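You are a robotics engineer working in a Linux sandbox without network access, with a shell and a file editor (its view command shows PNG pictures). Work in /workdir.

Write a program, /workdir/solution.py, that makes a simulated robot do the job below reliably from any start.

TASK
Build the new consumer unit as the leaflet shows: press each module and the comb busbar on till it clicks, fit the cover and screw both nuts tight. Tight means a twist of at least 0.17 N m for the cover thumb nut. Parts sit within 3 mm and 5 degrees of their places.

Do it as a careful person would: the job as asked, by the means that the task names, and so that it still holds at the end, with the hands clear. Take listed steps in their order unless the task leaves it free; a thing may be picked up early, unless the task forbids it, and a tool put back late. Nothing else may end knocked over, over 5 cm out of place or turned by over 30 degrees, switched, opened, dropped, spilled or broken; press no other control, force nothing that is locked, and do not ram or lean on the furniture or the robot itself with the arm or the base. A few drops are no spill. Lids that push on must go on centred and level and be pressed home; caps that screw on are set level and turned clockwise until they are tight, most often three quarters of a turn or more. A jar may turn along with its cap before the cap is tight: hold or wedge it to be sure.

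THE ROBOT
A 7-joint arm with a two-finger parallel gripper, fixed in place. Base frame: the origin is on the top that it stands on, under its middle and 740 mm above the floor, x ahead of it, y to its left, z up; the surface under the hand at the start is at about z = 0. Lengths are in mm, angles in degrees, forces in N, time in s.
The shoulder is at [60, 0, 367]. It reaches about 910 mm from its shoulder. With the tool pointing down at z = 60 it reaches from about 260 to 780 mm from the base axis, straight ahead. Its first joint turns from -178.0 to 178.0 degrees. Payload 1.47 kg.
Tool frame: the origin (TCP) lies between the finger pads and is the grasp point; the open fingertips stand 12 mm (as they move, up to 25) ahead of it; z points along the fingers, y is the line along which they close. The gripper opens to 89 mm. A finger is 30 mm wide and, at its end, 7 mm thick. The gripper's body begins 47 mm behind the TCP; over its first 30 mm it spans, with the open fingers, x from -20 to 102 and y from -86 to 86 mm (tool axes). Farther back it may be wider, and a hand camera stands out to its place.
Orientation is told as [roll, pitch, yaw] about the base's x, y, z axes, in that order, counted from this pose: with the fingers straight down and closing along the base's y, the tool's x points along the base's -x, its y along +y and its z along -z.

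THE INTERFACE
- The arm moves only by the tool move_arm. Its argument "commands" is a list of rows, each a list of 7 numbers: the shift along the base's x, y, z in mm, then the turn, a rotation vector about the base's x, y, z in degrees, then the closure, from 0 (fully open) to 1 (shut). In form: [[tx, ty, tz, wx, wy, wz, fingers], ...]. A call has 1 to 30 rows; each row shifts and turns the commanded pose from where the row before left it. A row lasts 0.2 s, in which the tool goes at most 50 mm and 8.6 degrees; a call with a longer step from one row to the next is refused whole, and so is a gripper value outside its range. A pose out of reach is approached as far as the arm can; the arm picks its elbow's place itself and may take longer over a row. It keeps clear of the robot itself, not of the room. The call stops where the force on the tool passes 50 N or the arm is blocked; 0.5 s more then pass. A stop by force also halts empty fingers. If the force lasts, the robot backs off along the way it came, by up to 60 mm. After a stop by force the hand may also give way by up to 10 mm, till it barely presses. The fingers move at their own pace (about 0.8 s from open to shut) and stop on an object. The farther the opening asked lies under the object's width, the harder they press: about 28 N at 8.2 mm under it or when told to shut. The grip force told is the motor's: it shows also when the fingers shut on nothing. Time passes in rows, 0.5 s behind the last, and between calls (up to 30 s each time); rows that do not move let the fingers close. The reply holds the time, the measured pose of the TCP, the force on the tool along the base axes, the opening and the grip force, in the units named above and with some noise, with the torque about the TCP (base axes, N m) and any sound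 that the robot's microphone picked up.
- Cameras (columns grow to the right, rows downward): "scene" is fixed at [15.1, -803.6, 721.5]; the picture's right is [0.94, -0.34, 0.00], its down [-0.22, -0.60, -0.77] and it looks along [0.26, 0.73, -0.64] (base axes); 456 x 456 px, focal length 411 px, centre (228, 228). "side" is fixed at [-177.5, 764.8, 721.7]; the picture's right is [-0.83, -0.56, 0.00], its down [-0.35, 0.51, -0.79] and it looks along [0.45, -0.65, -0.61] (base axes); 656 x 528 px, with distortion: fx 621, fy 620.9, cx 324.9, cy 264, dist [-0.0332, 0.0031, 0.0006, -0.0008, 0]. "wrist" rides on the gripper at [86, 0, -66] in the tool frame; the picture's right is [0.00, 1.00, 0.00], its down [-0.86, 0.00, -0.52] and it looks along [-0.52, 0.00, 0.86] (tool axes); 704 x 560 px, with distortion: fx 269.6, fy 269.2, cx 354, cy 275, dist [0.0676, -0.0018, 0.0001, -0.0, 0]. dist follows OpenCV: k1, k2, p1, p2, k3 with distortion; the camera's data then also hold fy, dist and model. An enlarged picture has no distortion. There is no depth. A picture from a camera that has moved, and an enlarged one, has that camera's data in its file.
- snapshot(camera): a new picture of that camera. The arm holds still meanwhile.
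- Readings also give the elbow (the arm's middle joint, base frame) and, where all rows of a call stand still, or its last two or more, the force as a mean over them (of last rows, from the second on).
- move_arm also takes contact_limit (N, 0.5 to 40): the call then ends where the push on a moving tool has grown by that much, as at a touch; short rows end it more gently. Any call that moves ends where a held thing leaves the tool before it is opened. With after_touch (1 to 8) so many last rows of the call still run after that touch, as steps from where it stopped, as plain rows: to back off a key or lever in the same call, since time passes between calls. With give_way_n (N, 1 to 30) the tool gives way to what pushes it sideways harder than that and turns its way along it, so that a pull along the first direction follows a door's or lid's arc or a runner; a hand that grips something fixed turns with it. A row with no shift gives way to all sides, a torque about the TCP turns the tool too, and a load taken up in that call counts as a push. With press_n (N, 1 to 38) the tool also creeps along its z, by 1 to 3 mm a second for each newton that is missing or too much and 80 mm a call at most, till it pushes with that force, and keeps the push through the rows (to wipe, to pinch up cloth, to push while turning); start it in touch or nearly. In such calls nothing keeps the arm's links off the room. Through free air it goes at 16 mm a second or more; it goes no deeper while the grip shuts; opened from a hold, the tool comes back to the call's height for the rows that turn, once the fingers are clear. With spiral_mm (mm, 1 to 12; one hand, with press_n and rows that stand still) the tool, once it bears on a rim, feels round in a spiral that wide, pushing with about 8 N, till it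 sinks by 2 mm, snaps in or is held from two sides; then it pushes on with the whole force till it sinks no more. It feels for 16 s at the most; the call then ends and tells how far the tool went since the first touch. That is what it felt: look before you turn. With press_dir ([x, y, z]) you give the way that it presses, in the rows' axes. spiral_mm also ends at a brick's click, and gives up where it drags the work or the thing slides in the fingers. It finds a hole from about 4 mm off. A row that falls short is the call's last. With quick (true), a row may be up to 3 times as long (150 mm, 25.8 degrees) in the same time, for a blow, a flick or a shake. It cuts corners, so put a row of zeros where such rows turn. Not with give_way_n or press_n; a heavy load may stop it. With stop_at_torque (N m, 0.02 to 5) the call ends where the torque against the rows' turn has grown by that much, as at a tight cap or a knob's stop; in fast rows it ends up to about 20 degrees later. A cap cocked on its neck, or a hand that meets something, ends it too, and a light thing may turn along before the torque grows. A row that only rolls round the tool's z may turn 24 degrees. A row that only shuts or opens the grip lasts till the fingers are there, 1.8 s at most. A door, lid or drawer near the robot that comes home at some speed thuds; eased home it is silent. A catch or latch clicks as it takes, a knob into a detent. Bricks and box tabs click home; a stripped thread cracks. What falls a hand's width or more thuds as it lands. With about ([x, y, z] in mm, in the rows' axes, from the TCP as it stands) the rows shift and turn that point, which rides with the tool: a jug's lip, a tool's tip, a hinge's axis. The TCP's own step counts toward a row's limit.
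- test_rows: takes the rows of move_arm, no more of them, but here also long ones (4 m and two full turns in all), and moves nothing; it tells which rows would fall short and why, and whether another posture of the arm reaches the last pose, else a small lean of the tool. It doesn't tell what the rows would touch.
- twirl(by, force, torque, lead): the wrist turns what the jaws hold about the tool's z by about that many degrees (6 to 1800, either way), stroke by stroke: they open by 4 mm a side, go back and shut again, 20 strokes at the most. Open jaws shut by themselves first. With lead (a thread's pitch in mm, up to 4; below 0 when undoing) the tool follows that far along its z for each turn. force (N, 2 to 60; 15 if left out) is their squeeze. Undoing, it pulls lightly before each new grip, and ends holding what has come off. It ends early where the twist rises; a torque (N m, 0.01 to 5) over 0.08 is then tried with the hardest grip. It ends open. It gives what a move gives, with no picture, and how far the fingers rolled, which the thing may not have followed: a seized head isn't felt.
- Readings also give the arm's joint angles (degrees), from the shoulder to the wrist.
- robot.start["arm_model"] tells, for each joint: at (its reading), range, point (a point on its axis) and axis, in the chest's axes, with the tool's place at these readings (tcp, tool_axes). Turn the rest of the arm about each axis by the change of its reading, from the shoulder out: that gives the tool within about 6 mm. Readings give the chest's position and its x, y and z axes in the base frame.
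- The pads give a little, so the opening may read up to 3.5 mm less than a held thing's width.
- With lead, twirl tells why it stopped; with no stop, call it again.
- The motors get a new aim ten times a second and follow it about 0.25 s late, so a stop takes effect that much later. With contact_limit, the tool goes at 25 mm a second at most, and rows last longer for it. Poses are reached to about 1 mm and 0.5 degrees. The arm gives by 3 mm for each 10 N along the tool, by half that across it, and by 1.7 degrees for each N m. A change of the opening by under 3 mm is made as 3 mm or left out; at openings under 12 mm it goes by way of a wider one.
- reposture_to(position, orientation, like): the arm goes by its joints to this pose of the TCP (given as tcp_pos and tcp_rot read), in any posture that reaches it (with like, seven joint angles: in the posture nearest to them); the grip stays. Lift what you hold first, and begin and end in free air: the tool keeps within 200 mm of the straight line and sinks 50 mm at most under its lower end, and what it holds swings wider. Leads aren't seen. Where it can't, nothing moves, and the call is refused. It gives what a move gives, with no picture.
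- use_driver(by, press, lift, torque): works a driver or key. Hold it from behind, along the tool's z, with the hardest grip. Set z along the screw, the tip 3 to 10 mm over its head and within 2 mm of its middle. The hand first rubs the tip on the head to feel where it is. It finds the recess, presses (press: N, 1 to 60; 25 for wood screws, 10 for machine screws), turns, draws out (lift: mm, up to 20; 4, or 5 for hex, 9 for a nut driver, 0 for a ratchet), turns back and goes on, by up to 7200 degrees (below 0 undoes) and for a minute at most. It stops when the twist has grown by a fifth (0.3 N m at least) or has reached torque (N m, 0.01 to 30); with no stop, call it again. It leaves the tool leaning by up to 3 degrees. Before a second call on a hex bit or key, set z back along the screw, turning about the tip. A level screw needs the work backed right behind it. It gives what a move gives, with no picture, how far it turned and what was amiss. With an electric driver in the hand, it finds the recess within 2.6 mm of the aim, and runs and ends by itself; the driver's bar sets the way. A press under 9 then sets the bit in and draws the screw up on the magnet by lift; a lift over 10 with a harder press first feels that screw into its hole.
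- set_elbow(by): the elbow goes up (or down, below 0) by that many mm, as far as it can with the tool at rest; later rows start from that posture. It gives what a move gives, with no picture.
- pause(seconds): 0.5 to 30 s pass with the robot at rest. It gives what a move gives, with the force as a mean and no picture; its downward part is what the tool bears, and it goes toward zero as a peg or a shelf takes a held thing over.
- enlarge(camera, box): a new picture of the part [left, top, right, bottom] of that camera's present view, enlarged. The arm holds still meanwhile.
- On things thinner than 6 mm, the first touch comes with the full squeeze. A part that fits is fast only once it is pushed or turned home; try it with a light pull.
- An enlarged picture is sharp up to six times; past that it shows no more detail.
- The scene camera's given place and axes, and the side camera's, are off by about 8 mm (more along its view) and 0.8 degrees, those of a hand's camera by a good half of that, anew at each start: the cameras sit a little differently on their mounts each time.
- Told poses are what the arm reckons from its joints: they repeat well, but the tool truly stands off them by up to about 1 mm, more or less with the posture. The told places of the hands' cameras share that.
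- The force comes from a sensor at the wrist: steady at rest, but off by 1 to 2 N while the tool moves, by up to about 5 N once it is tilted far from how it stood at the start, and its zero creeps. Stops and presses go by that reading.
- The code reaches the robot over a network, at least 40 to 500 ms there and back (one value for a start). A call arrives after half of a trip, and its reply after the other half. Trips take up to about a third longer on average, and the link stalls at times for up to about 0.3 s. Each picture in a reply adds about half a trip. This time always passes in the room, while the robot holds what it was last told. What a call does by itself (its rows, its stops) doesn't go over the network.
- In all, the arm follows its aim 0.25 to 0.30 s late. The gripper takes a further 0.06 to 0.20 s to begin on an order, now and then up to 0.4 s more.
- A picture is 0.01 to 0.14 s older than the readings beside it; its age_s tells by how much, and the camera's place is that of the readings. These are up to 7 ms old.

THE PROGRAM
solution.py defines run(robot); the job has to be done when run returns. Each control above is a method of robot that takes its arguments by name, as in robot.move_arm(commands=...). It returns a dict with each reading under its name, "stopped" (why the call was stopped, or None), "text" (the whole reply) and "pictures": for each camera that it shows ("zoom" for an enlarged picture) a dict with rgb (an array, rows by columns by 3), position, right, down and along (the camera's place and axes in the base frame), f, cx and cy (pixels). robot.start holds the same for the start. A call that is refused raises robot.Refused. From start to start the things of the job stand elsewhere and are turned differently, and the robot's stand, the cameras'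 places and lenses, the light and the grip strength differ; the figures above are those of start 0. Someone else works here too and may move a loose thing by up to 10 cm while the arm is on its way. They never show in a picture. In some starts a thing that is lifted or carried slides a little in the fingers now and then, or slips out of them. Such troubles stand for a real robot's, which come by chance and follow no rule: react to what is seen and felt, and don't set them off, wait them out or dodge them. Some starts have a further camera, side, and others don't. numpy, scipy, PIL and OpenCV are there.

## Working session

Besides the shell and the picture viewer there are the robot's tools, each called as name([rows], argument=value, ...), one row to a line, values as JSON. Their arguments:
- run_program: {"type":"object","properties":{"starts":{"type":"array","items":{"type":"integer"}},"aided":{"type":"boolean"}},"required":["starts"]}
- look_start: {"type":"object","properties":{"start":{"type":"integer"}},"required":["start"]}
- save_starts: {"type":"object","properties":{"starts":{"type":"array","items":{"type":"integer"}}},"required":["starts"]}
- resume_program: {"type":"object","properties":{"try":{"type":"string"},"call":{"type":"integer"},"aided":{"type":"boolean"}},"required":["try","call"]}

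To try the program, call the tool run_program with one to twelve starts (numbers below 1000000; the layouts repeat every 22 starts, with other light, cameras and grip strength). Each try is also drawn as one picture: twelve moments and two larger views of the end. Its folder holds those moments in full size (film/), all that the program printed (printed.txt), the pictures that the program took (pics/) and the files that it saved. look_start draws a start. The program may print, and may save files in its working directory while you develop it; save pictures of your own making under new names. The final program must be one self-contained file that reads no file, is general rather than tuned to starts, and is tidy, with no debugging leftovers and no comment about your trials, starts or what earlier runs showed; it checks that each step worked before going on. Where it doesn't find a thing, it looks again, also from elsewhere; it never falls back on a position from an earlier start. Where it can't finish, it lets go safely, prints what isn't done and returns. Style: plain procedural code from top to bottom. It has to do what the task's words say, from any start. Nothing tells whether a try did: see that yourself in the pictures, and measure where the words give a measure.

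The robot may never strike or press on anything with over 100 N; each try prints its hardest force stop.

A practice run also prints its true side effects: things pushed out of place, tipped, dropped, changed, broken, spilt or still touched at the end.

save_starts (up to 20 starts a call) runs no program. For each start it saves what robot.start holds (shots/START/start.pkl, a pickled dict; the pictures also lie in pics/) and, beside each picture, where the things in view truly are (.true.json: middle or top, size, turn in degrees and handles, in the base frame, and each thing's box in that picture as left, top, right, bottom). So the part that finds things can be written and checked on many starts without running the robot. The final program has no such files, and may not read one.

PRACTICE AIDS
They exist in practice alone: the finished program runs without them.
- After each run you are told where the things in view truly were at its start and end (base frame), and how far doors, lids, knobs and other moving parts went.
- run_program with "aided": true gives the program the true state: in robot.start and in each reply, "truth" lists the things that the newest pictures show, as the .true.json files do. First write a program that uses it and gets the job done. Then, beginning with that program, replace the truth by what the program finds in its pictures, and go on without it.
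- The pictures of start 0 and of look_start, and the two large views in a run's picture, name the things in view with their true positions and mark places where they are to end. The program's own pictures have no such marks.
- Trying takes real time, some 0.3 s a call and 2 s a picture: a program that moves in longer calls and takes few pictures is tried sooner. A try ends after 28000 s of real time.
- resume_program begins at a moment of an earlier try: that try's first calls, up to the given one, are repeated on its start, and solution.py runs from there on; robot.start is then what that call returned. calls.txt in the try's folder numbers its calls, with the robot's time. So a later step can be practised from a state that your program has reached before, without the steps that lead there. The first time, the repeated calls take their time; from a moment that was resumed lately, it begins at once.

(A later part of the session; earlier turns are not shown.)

```bash
cd /workdir && ls && cat build.sh && wc -l src/*.py
```

```text
D0.npy
build.sh
crop.py
d0.npy
dev.py
dev2.py
dev3.py
hov.py
ins.py
leaf.py
mont.py
moved.py
old
pics
refind.py
runs
shots
show.sh
sig.pkl
sig.py
solution.py
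src
st1.txt
st2.txt
start0
stock.py
sub.py
sure.py
t1.py
t2.py
t3.py
tr.py
truth.txt
v
#!/bin/sh
# build.sh [dev files...] : concatenates the sources into solution.py
cd /workdir; cat src/[a-h]_*.py "$@" > solution.py
   63 src/a_head.py
  193 src/b_models.py
  170 src/c_vision.py
  217 src/d_detect.py
  322 src/e_plan.py
  111 src/f_motion.py
  119 src/g_steps.py
  295 src/h_job.py
   22 src/y_exp.py
   16 src/y_res.py
   19 src/y_run.py
   58 src/z_dev.py
   28 src/z_drop.py
 1633 total
```

```bash
cd /workdir && cat src/a_head.py src/b_models.py
```

```text
"""Build the consumer unit: eight modules, the comb busbar, the cover and two thumb nuts.

Every part is modelled by coloured boxes and cylinders. The models are found in the hand
camera's pictures, fitted to their edges, and used to plan grasps and clear paths.
Lengths are in mm and angles in degrees; poses are 4 x 4 matrices in the base frame.
"""
import itertools

import cv2
import numpy as np
from scipy.spatial import ConvexHull
from scipy.spatial.transform import Rotation

things = {}   # everything in the room, by name, with its pose once that is known
state = {}    # the robot's last readings and the camera's calibration
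SURE = 0.42   # the least score at which a thing counts as seen
PLAIN = 0.62  # the score that leaves no doubt


# ---------------------------------------------------------------- poses

def rot(x=0.0, y=0.0, z=0.0):
    return Rotation.from_rotvec([x, y, z], degrees=True).as_matrix()


def pose(R=np.eye(3), p=(0, 0, 0)):
    T = np.eye(4)
    T[:3, :3], T[:3, 3] = R, p
    return T


def shift(x=0.0, y=0.0, z=0.0):
    return pose(p=(x, y, z))


def turn(x=0.0, y=0.0, z=0.0):
    return pose(rot(x, y, z))


def inv(T):
    return np.linalg.inv(T)


def apply(T, points):
    return np.asarray(points, float) @ T[:3, :3].T + T[:3, 3]


def unit(v):
    return v / np.maximum(np.linalg.norm(v, axis=-1, keepdims=True), 1e-9)


def rotvec(R):
    return Rotation.from_matrix(R).as_rotvec(degrees=True)


def apart(A, B):
    """Distance and angle between two poses."""
    return np.linalg.norm(A[:3, 3] - B[:3, 3]), np.linalg.norm(rotvec(A[:3, :3] @ B[:3, :3].T))


def heading(T):
    return np.degrees(np.arctan2(T[1, 0], T[0, 0]))


# ---------------------------------------------------------------- models

BLANK = 'blanking module'
# Along the rail: each module's place, its ways and its toggle's colour.
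MODULES = {'isolator': (-72, 2, 'red'), 'earth leakage breaker': (-36, 2, 'black'), 'purple breaker': (-9, 1, 'purple'),
           'blue breaker': (9, 1, 'blue'), 'orange breaker': (27, 1, 'orange'), 'yellow breaker': (45, 1, 'yellow'),
           'green breaker': (63, 1, 'green'), BLANK: (81, 1, None)}
NUTS = {'left nut': -113, 'right nut': 113}
PAINTS = {'wood': (128, 107, 85), 'pine': (165, 137, 102), 'groove': (70, 55, 40), 'white': (178, 177, 177), 'black': (50, 50, 52), 'slate': (76, 77, 83),
          'grey': (124, 128, 134), 'brass': (175, 145, 75), 'copper': (125, 75, 55), 'handle': (85, 108, 133),
          'red': (185, 75, 75), 'purple': (112, 82, 150), 'blue': (75, 108, 180), 'orange': (190, 112, 62),
          'yellow': (210, 195, 80), 'green': (68, 122, 82)}
PAINT = {name: i for i, name in enumerate(PAINTS)}
RGB = np.array(list(PAINTS.values()), float)
TOGGLES = {name: PAINT[colour] for name, (_, _, colour) in MODULES.items() if colour}


def box(x, y, z, paint='white', round_=False):
    """One row of a shape. A range is (from, to), or one number for plus and minus that."""
    x, y, z = (sorted(r) if np.ndim(r) else (-r, r) for r in (x, y, z))
    return np.array([x[0], y[0], z[0], x[1], y[1], z[1], PAINT[paint], round_], float)


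def disc(x, y, radius, z, paint):
    return box((x - radius, x + radius), (y - radius, y + radius), z, paint, True)


def module_shape(ways, colour):
    half = 9 * ways - 0.2
    body = 'white' if colour else 'grey'
    rows = [box(half, 43, (5, 45.9), body), box(half, (-43, -18.2), (0, 5), body), box(half, (18.2, 43), (0, 5), body),
            box(half, 22.5, (45.9, 65.8), body)]
    if colour:
        rows += [box(half - 2.3, (-15.2, -4.8), (65.8, 74.1), colour), box(half - 0.6, (12, 21), (65.8, 66.1), colour),
                 box(half - 1.6, (-22.8, -22.5), (52.2, 63.3), colour)]
        for x in 18 * np.arange(ways) - 9 * (ways - 1):
            rows += [box((x - 4.4, x + 4.4), (-36.5, -33.3), (45.9, 46), 'black'), disc(x, 33, 4, (45.9, 46), 'grey'),
                     box((x - 4.5, x + 4.5), (-43.2, -43), (2, 7), 'black')]
    return np.array(rows)


def unit_shape():
    rows = [box(154, 94, (0, 18), 'wood'), box(130, 73.9, (18, 25.8), 'white'), box(91, 17.5, (25.8, 33.5), 'white')]
    rows += [box((x - 5.5, x + 5.5), 2.5, (33.5, 33.6), 'slate') for x in np.arange(-81, 82, 18)]
    for s, colour in ((-1, 'blue'), (1, 'green')):
        rows += [box(126.4, (67 * s, 70.3 * s), (25.8, 37), 'white'), box((123 * s, 126.4 * s), 70.3, (25.8, 37), 'white'),
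                 box((90.8 * s, 97.7 * s), 15.8, (25.8, 51), 'slate'),
                 disc(113 * s, 0, 7, (25.8, 88.8), 'white'), disc(113 * s, 0, 3, (88.8, 103), 'white'),
                 box((13 * s, 87 * s), (53.8, 62.3), (25.8, 33.5), colour),
                 box((15.2 * s, 84.9 * s), (56, 61), (33.5, 40.3), 'brass'),
                 disc(143 * s, 83, 7.2, (18, 18.4), 'white'), disc(143 * s, -83, 7.2, (18, 18.4), 'white')]
    return np.array(rows)


def cover_shape():
    rows = [box(85.5, (38.1, 53.8), (66.6, 81.2), 'handle')]
    for s in (-1, 1):
        rows += [box(129.4, (23.2 * s, 73.4 * s), (63, 66.6), 'white'), box((91 * s, 129.4 * s), 23.2, (63, 66.6), 'white'),
                 box(129.4, (71 * s, 73.4 * s), (0, 63), 'white'), box((127 * s, 129.4 * s), 71, (0, 63), 'white'),
                 disc(113 * s, 0, 3.9, (66.8, 67), 'black')]
    edges = [-90, -54, -18, 0, 18, 36, 54, 72, 90]
    paints = ['red', 'black', 'purple', 'blue', 'orange', 'yellow', 'green', 'grey']
    rows += [box((a + 1.45, b - 1.45), (-44.4, -31), (67.2, 67.5), p) for a, b, p in zip(edges, edges[1:], paints)]
    return np.array(rows)


def busbar_shape():
    rows = [box(52.8, 5.75, (8.3, 12.7), 'slate'), box(7.8, (-15.6, 3.9), (8.3, 22.3), 'slate')]
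    return np.array(rows + [box((x - 3, x + 3), 0.55, (0, 8.3), 'copper') for x in np.arange(-45, 46, 18)])


def nut_shape():
    return np.array([disc(0, 0, 12.5, (7.6, 20.2), 'black'), disc(0, 0, 8.2, (0, 7.6), 'brass')])


def fingertip(gap):
    """How far the fingertips stand ahead of the TCP."""
    return np.sqrt(55 ** 2 - (gap / 2 - 8.9) ** 2) - 30


def hand_shape(gap):
    """The gripper in its tool frame; the last two rows are the camera and its strut."""
    finger = [(15, (0, 7.5), (-40, 0)), (9, (7, 13), (-40, -8)), (14.5, (0, 20), (-56, -37)),
              (7.5, (12, 36), (-72, -50)), (7.5, (20, 42), (-100, -66))]
    rows = [box(x, s * (gap / 2 + np.array(y)), fingertip(gap) + np.array(z), 'black') for x, y, z in finger for s in (-1, 1)]
    return np.array(rows + [box((-24, 31), 52, (-80, -46), 'white'), box(38, 52, (-185, -80), 'white'),
                            box((-56, -30), 17, (-120, -82), 'black'), box((70, 106), 14, (-100, -63), 'black'),
                            box((37, 80), 6, (-125, -88), 'black')])


def bounds(shape):
    return np.array([shape[:, :3].min(0), shape[:, 3:6].max(0)])


def shifted(shape, offset):
    return shape + np.r_[offset, offset, 0, 0]


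def corners(shape):
    return np.vstack([shape[:, list(columns)] for columns in itertools.product((0, 3), (1, 4), (2, 5))])


def middle(thing):
    return apply(thing['pose'], bounds(thing['shape']).mean(0))


def size_of(thing):
    return np.ptp(bounds(thing['shape']), axis=0).max()


def solid_rows(shape):
    return shape[(shape[:, 3:6] - shape[:, :3]).min(1) > 0.6]


def resting_poses(shape):
    """The poses in which a shape lies still on a level top, its middle over the origin; the steadiest first."""
    solid = solid_rows(shape)
    points = corners(solid)
    weight = np.average((solid[:, :3] + solid[:, 3:6]) / 2, 0, np.prod(solid[:, 3:6] - solid[:, :3], 1))
    rests = []
    for normal in np.unique(ConvexHull(points).equations[:, :3].round(6) + 0.0, axis=0):
        R = Rotation.align_vectors([[0, 0, -1]], [normal])[0].as_matrix()
        around = (points - weight) @ R.T
        height = -around[:, 2].min()
        margin = -ConvexHull(around[around[:, 2] < 0.01 - height, :2]).equations[:, 2].max()
        if margin > 0.1 * height:
            centre = R @ bounds(shape).mean(0)
            rests.append((margin / height, pose(R, (-centre[0], -centre[1], height - (R @ weight)[2]))))
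    return [T for _, T in sorted(rests, key=lambda rest: -rest[0])]


def make_thing(name, shape, paint, rests=None, solid=None):
    return {'name': name, 'shape': shape, 'paint': PAINT[paint], 'pose': None, 'opaque': True,
            'solid': solid_rows(shape) if solid is None else solid, 'rests': rests or resting_poses(shape)}


def make_parts():
    """The things to look for, by name. Modules may also stand in a slotted stand, the busbar in a grooved block."""
    raised = shift(z=8)
    sheet = np.array([box(210, (0, 306), (-3, 0), 'white')])
    prop = np.array([box(210, y, z, 'white') for y, z in (((0, 306), (-40, 0)), ((20, 250), (-100, 0)), ((50, 190), (-170, 0)))])
    block = np.array([box(60, y, (0, z), paint) for y, z, paint in (((-30.2, -2.2), 16, 'pine'), (2.2, 15.8, 'groove'), ((2.2, 19.8), 16, 'pine'))])
    parts = [make_thing('unit', unit_shape(), 'white', [shift()]),
             make_thing('leaflet', sheet, 'white', [shift(y=-78, z=2) @ turn(x=59.2)], prop),
             make_thing('cover', cover_shape(), 'white', [shift()])]
    for name, (_, ways, colour) in MODULES.items():
        shape = module_shape(ways, colour)
        parts.append(make_thing(name, shape, 'white' if colour else 'grey', [raised] + resting_poses(shape)))
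    parts.append(dict(make_thing('block', block, 'pine', [shift(y=5.2)]), opaque=False))
    parts.append(make_thing('busbar', busbar_shape(), 'slate', [raised] + resting_poses(busbar_shape())))
    for name in NUTS:
        parts.append(make_thing(name, nut_shape(), 'black', [shift(), shift(z=20.2) @ turn(x=180), shift(y=10, z=12.5) @ turn(x=90)]))
    return {part['name']: part for part in parts}


def add_fixture(name, rows, T=np.eye(4), opaque=True):
    """Add something to keep clear of. One that isn't opaque is a mere zone, which hides nothing in a picture."""
    things[name] = {'name': name, 'shape': np.array(rows), 'solid': np.array(rows), 'pose': T, 'opaque': opaque}


def obstacles(*skipped):
    return [thing for thing in things.values() if thing['pose'] is not None and not any(thing is other for other in skipped)]


def scenery(*skipped):
    return [thing for thing in obstacles(*skipped) if thing['opaque']]


def clearance(shape, poses, things, limit=40.0):
    """The least gap between a shape and the things, for each pose of the shape; limit where it is wider."""
    poses = np.reshape(poses, (-1, 4, 4))
    gaps = np.full(len(poses), limit)
    half = (shape[:, 3:6] - shape[:, :3]) / 2
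    centres = np.einsum('pij,nj->pni', poses[:, :3, :3], shape[:, :3] + half) + poses[:, None, :3, 3]
    for thing in things:
        R, solid = thing['pose'][:3, :3], thing['solid']
        local, (low, high) = (centres - thing['pose'][:3, 3]) @ R, bounds(solid)
        p, n = np.nonzero(np.linalg.norm(local - local.clip(low, high), axis=2) - np.linalg.norm(half, axis=1) < gaps[:, None])
        size = (solid[:, 3:6] - solid[:, :3]) / 2
        between = local[p, n][:, None] - solid[:, :3] - size
        rough = np.linalg.norm(np.maximum(np.abs(between) - size, 0), axis=2) - np.linalg.norm(half[n], axis=1)[:, None]
        k, m = np.nonzero(rough < gaps[p, None])
        if len(k):
            own = poses[:, :3, :3].transpose(0, 2, 1) @ R
            crossed = unit(np.cross(own[:, :, None], np.eye(3)) + 1e-6).reshape(-1, 9, 3)
            axes = np.concatenate([own, np.broadcast_to(np.eye(3), own.shape), crossed], 1)
            spans, axes = np.abs(axes @ own.transpose(0, 2, 1))[p[k]], axes[p[k]]
            gap = (np.abs(axes @ between[k, m, :, None]) - np.abs(axes) @ size[m, :, None] - spans @ half[n[k], :, None])
            np.minimum.at(gaps, p[k], gap.max(1)[:, 0])
    return gaps
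```

```bash
cd /workdir && cat src/d_detect.py
```

```text
# ---------------------------------------------------------------- finding things

def tone(rgb):
    """Red against blue, green against both, and lightness, as logarithms."""
    return np.log(rgb + 8) @ np.array([[1, -0.5, 1 / 3], [0, 1, 1 / 3], [-1, -0.5, 1 / 3]], np.float32)


def likeness(view, paint):
    """How well each pixel of a view suits a paint, from 0 to 255. Shade may darken a paint more than light brightens it."""
    if paint not in view['likeness']:
        wanted, wooden = tone(RGB[paint]), paint <= PAINT['groove']
        vivid = 0 if wooden else np.hypot(*wanted[:2])
        spread = (0.11, 0.04, 0.5 if paint == PAINT['wood'] else 0.25) if wooden else (0.075 + 0.25 * vivid, 0.035 + 0.14 * vivid, 0.33)
        off = (tone(view['image'] * np.float32(200 / state['white'])) - np.float32(wanted)) / np.float32(spread)
        off[..., 2] = np.maximum(off[..., 2], off[..., 2] * (0.2 if paint == PAINT['black'] else 0.65))
        value = (1 + (off ** 2).sum(2) / 6) ** -3
        view['likeness'][paint] = cv2.convertScaleAbs(value * (255 if wooden else 255 - likeness(view, PAINT['wood'])))
    return view['likeness'][paint]


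def usual(paint):
    """The likeness to a paint that a pixel has by chance."""
    return 0.06 if np.hypot(*tone(RGB[paint])[:2]) > 0.4 and paint > PAINT['groove'] else 0.3


def free_pixels(view, things):
    """1 where a view shows none of the things, else 0."""
    mask, camera = np.ones(view['image'].shape[:2], np.float32), camera_of(view)
    for thing in things + view['hand']:
        for row in thing['shape']:
            points = apply(thing['pose'], corners(row[None]))
            depth = (points - camera[:3, 3]) @ camera[:3, 2]
            if depth.max() > 10:
                uv = project(view['K'], camera, points + np.maximum(10 - depth, 0)[:, None] * camera[:3, 2])
                cv2.fillConvexPoly(mask, cv2.convexHull(uv.round().astype(np.int32)), 0)
    return mask


def top_view(thing, rest):
    """A resting thing as seen from above: patches (paint, area, sample points) and a ring of points around it."""
    points = apply(rest, corners(thing['shape']))
    step = max(1.5, np.ptp(points, axis=0).max() / 70)
    x, y = np.meshgrid(*[np.arange(points[:, k].min() - 7 * step, points[:, k].max() + 7 * step, step) for k in (0, 1)])
    eye = np.array([0, 0, 1e5])
    rays = unit(np.c_[x.ravel(), y.ravel(), 0 * x.ravel()] - eye)
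    depth, paint, owner = trace([{'shape': thing['shape'], 'pose': rest}], eye, rays)
    random, patches = np.random.default_rng(0), []
    for p in np.unique(paint[owner == 0]):
        cells = np.flatnonzero(cv2.erode(((owner == 0) & (paint == p)).reshape(x.shape).astype(np.uint8), np.ones((2, 2))))
        if len(cells) > 3 and (p == thing['paint'] or p not in (PAINT['grey'], PAINT['brass'], PAINT['copper'])):
            some = random.permutation(cells)[:int(1.2 * len(cells) ** 0.5)]
            patches.append((p, len(cells) * step ** 2, eye + depth[some, None] * rays[some]))
    away = cv2.distanceTransform((owner != 0).reshape(x.shape).astype(np.uint8), cv2.DIST_L2, 3)
    ring = random.permutation(np.flatnonzero((away > 2.5) & (away < 5)))[:36]
    return patches, np.c_[x.ravel()[ring], y.ravel()[ring], np.full(len(ring), max(points[:, 2].min(), 0))]


def bench_margin(points):
    """How far inside the bench's outline points lie."""
    return -(points[..., :2] @ state['bench'][:, :2].T + state['bench'][:, 2]).max(-1)


def find_bench(chart):
    """The outline of the widest stretch of wood on a map, as the equations of its sides."""
    wood = cv2.morphologyEx((layer(chart, PAINT['wood'], 0)[0] > 0.4).astype(np.uint8), cv2.MORPH_OPEN, np.ones((3, 3)))
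    _, labels, sizes, _ = cv2.connectedComponentsWithStats(cv2.morphologyEx(wood, cv2.MORPH_CLOSE, np.ones((7, 7))))
    return ConvexHull(chart['grid'][labels == 1 + sizes[1:, cv2.CC_STAT_AREA].argmax()]).equations


def make_map(views, known, centre, radius, cell):
    """A square of the bench, with each view's pixels that the known things leave free."""
    ticks = np.arange(-radius, radius, cell)
    grid = np.stack(np.meshgrid(centre[0] + ticks, centre[1] + ticks), 2).astype(np.float32)
    return {'views': views, 'free': [free_pixels(view, known) for view in views], 'grid': grid, 'cell': cell,
            'bench': bench_margin(grid) > 15, 'layers': {}}


def layer(chart, paint, z):
    """The mean and the least likeness to a paint, over the views, of the map's points at height z."""
    key = (paint, 4 * round(z / 4))
    if key not in chart['layers']:
        grid, cell = chart['grid'], chart['cell']
        least = np.ones(grid.shape[:2], np.float32)
        total, count = 0.4 * usual(paint) * least, 0.5 * least
        for view, free in zip(chart['views'], chart['free']):
            camera = inv(camera_of(view))
            warp = view['K'] @ np.c_[cell * camera[:3, :2], apply(camera, [*grid[0, 0], key[1]])]
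            value, shown = (cv2.warpPerspective(image, warp, grid.shape[:2], flags=cv2.INTER_LINEAR | cv2.WARP_INVERSE_MAP)
                            for image in (likeness(view, paint) / np.float32(255), free))
            total, count, least = total + value * shown, count + shown, np.minimum(least, value + 1 - shown)
        chart['layers'][key] = total / count, np.where(count > 1, least, 0.4)
    return chart['layers'][key]


def guesses(thing, rest, chart):
    """The likeliest poses of a thing in one resting pose, with their scores."""
    patches, ring = top_view(thing, rest)
    cell, size, radius = chart['cell'], len(chart['grid']), np.linalg.norm(ring[:, :2], axis=1).max()
    paint, area, body = max(patches, key=lambda patch: patch[1])
    rough = cv2.blur(layer(chart, paint, np.median(body[:, 2]))[0], (int(1.6 * radius / cell) | 1,) * 2)
    likely = (rough > 0.4 * area / (1.6 * radius) ** 2) & chart['bench']
    stride = 2 if likely.sum() > 5000 and radius > 40 else 1
    v, u = np.nonzero(likely[::stride, ::stride])
    if not len(u):
        return []
    at, yaws = (v * size + u) * stride, np.arange(0, 360, 7.5)
    cos, sin = np.cos(np.radians(yaws))[:, None], np.sin(np.radians(yaws))[:, None]

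    def mean(points, paint, kind):
        offsets = [np.round((x * sin + y * cos) / cell) * size + np.round((x * cos - y * sin) / cell) for x, y, _ in points]
        return sum(layer(chart, paint, z)[kind].take(at + offset.astype(int), mode='clip')
                   for offset, z in zip(offsets, points[:, 2])) / len(points)

    scores = area ** 0.35 * np.log(1.03 - mean(ring, paint, 1))
    for p, extent, points in patches:
        scores += extent ** 0.35 * np.log((0.03 + mean(points, p, 0)) / (0.02 + usual(p)))
    places, found = chart['grid'].reshape(-1, 2)[at], []
    for _ in range(5):
        k, i = np.unravel_index(scores.argmax(), scores.shape)
        found.append((scores[k, i], shift(*places[i]) @ turn(z=yaws[k]) @ rest))
        alike = np.cos(np.radians(yaws - yaws[k])) > (-2 if thing['shape'][:, 7].all() else 0.5)
        scores[np.ix_(alike, np.linalg.norm(places - places[i], axis=1) < 0.6 * radius)] = -np.inf
    return found


def agreement(thing, views, others):
    """How well the views' colours suit a thing at its pose, from 0 to 1; small paints count for much, a hidden thing for little.

    Modules differ in little but their toggles, so a toggle has to show its own colour, and more of it than of any other.
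    """
    sums, counts, shown, toggle = np.zeros((len(RGB), len(RGB))), np.zeros(len(RGB)), 0.0, TOGGLES.get(thing['name'])
    for view in views:
        camera, K = camera_of(view), view['K']
        uv = project(K, camera, apply(thing['pose'], corners(thing['shape'])))
        u, v = (a.ravel().round().astype(int) for a in np.meshgrid(*np.linspace(uv.min(0), uv.max(0), 45).T))
        rays = unit(np.c_[u, v, np.ones(len(u))] @ inv(K).T) @ camera[:3, :3].T
        depth, paint, _ = trace([thing], camera[:3, 3], rays)
        seen = np.isfinite(depth) & (u >= 0) & (v >= 0) & (u < view['image'].shape[1]) & (v < view['image'].shape[0])
        seen[seen] = depth[seen] < trace(others + view['hand'], camera[:3, 3], rays[seen])[0]
        shown = max(shown, seen.sum() / max(np.isfinite(depth).sum(), 1))
        for p in np.unique(paint[seen]):
            cells = seen & (paint == p)
            counts[p] += cells.sum()
            for q in ({*TOGGLES.values()} - {PAINT['black']} if p == toggle else set()) | {p}:
                sums[p, q] += likeness(view, q)[v[cells], u[cells]].sum() / 255
    counts[PAINT['copper']] = 0
    weights, means = counts ** 0.35 * (counts > 0.004 * counts.sum()), sums / np.maximum(counts, 1)[:, None]
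    identity = means[toggle, toggle] / max(0.15, means[toggle].max()) if toggle and weights[toggle] else 1
    return identity * min(1, 2 * shown) * np.exp(weights @ np.log(0.03 + means.diagonal()) / max(weights.sum(), 1))


def best_views(thing, views, count=3):
    """The views that show a thing largest and most of it."""
    def worth(view):
        camera, size = camera_of(view), np.array(view['image'].shape[1::-1])
        uv = project(view['K'], camera, apply(thing['pose'], corners(thing['shape'])))
        return ((uv > 0) & (uv < size * (1, 0.9))).all(1).mean() * view['K'][0, 0] / np.linalg.norm(camera[:3, 3] - middle(thing))
    return sorted(views, key=worth, reverse=True)[:count]


def in_block(thing, T):
    """The busbar stands upright on the bench only in its grooved block."""
    return thing['name'] == 'busbar' and T[2, 2] > 0.95 and T[2, 3] < 40


def judge(thing, T, views, others, reach, fallen=False):
    """Fit a thing that rests about at T; a fallen one may lie higher, and lean. Gives how sure it is, from 0 to 1, and the pose."""
    trial = dict(thing, pose=T)
    if in_block(thing, T):
        trial['shape'] = np.vstack([thing['shape'], shifted(things['block']['shape'], (0, 0, -8))])
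    views = best_views(trial, views)
    slack = (reach, reach, reach, 6, 6, 6) if fallen else (reach, reach, state['height_slack'], 0.3, 0.3, 6)
    trial['pose'], edges, _ = fit(trial, views, others, slack, reach * np.array([1, 0.8, 0.6, 0.4, 0.3]))
    return np.sqrt(edges * agreement(trial, views, others)), trial['pose']


def plausible(thing, T, others):
    """Nothing stands inside another thing, and the leaflet faces the robot."""
    if thing['name'] == 'leaflet' and T[:2, 2] @ T[:2, 3] > 0:
        return False
    return clearance(thing['solid'], T, others)[0] > -max(8, size_of(thing) / 10)


def surest(finds):
    return max(finds, key=lambda found: found[0])


def polish(thing, found, views, others, reach, fallen):
    """Try a find again turned and shifted a little, and end for end, for as long as that makes it surer."""
    axes = np.vstack([np.eye(3), -np.eye(3)])
    nudges = [np.eye(4)] + [shift(*size_of(thing) / 9 * axis) for axis in axes if fallen or not axis[2]]
    nudges += [turn(*(12 if axis[2] else 20) * axis) for axis in axes if fallen or axis[2]]
    for _ in range(5 if fallen else 3):
        sure, T = found
        centre = pose(rot(z=heading(T)), middle(dict(thing, pose=T)))
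        poses = [centre @ nudge @ inv(centre) @ T for nudge in nudges] + [T @ turn(z=180)] * (thing['name'] in TOGGLES)
        found = surest([found] + [judge(thing, trial, views, others, reach, fallen) for trial in poses])
        if found[0] < sure + 0.03:
            break
    return found


def search(thing, chart, others, fallen=False):
    """A thing's likeliest pose on a map, and how sure that is; while there is doubt, the runners-up are polished too."""
    reach, poses = max(2 * chart['cell'], size_of(thing) / 14), [] if thing['pose'] is None else [thing['pose']]
    for rest, height in itertools.product(thing['rests'], (12, 28) if fallen else (0,)):
        poses += [T for score, T in guesses(thing, shift(z=height) @ rest, chart) if score > -3]
    finds = [judge(thing, T, chart['views'], others, reach, fallen) for T in poses if plausible(thing, T, others)]
    best = (0.0, None)
    for _ in range(4):
        if finds and best[0] < PLAIN:
            found = surest(finds)
            finds = [other for other in finds if max(apart(other[1], found[1])) > 6]
            best = surest([best, polish(thing, found, chart['views'], others, reach, fallen)])
    return best
```

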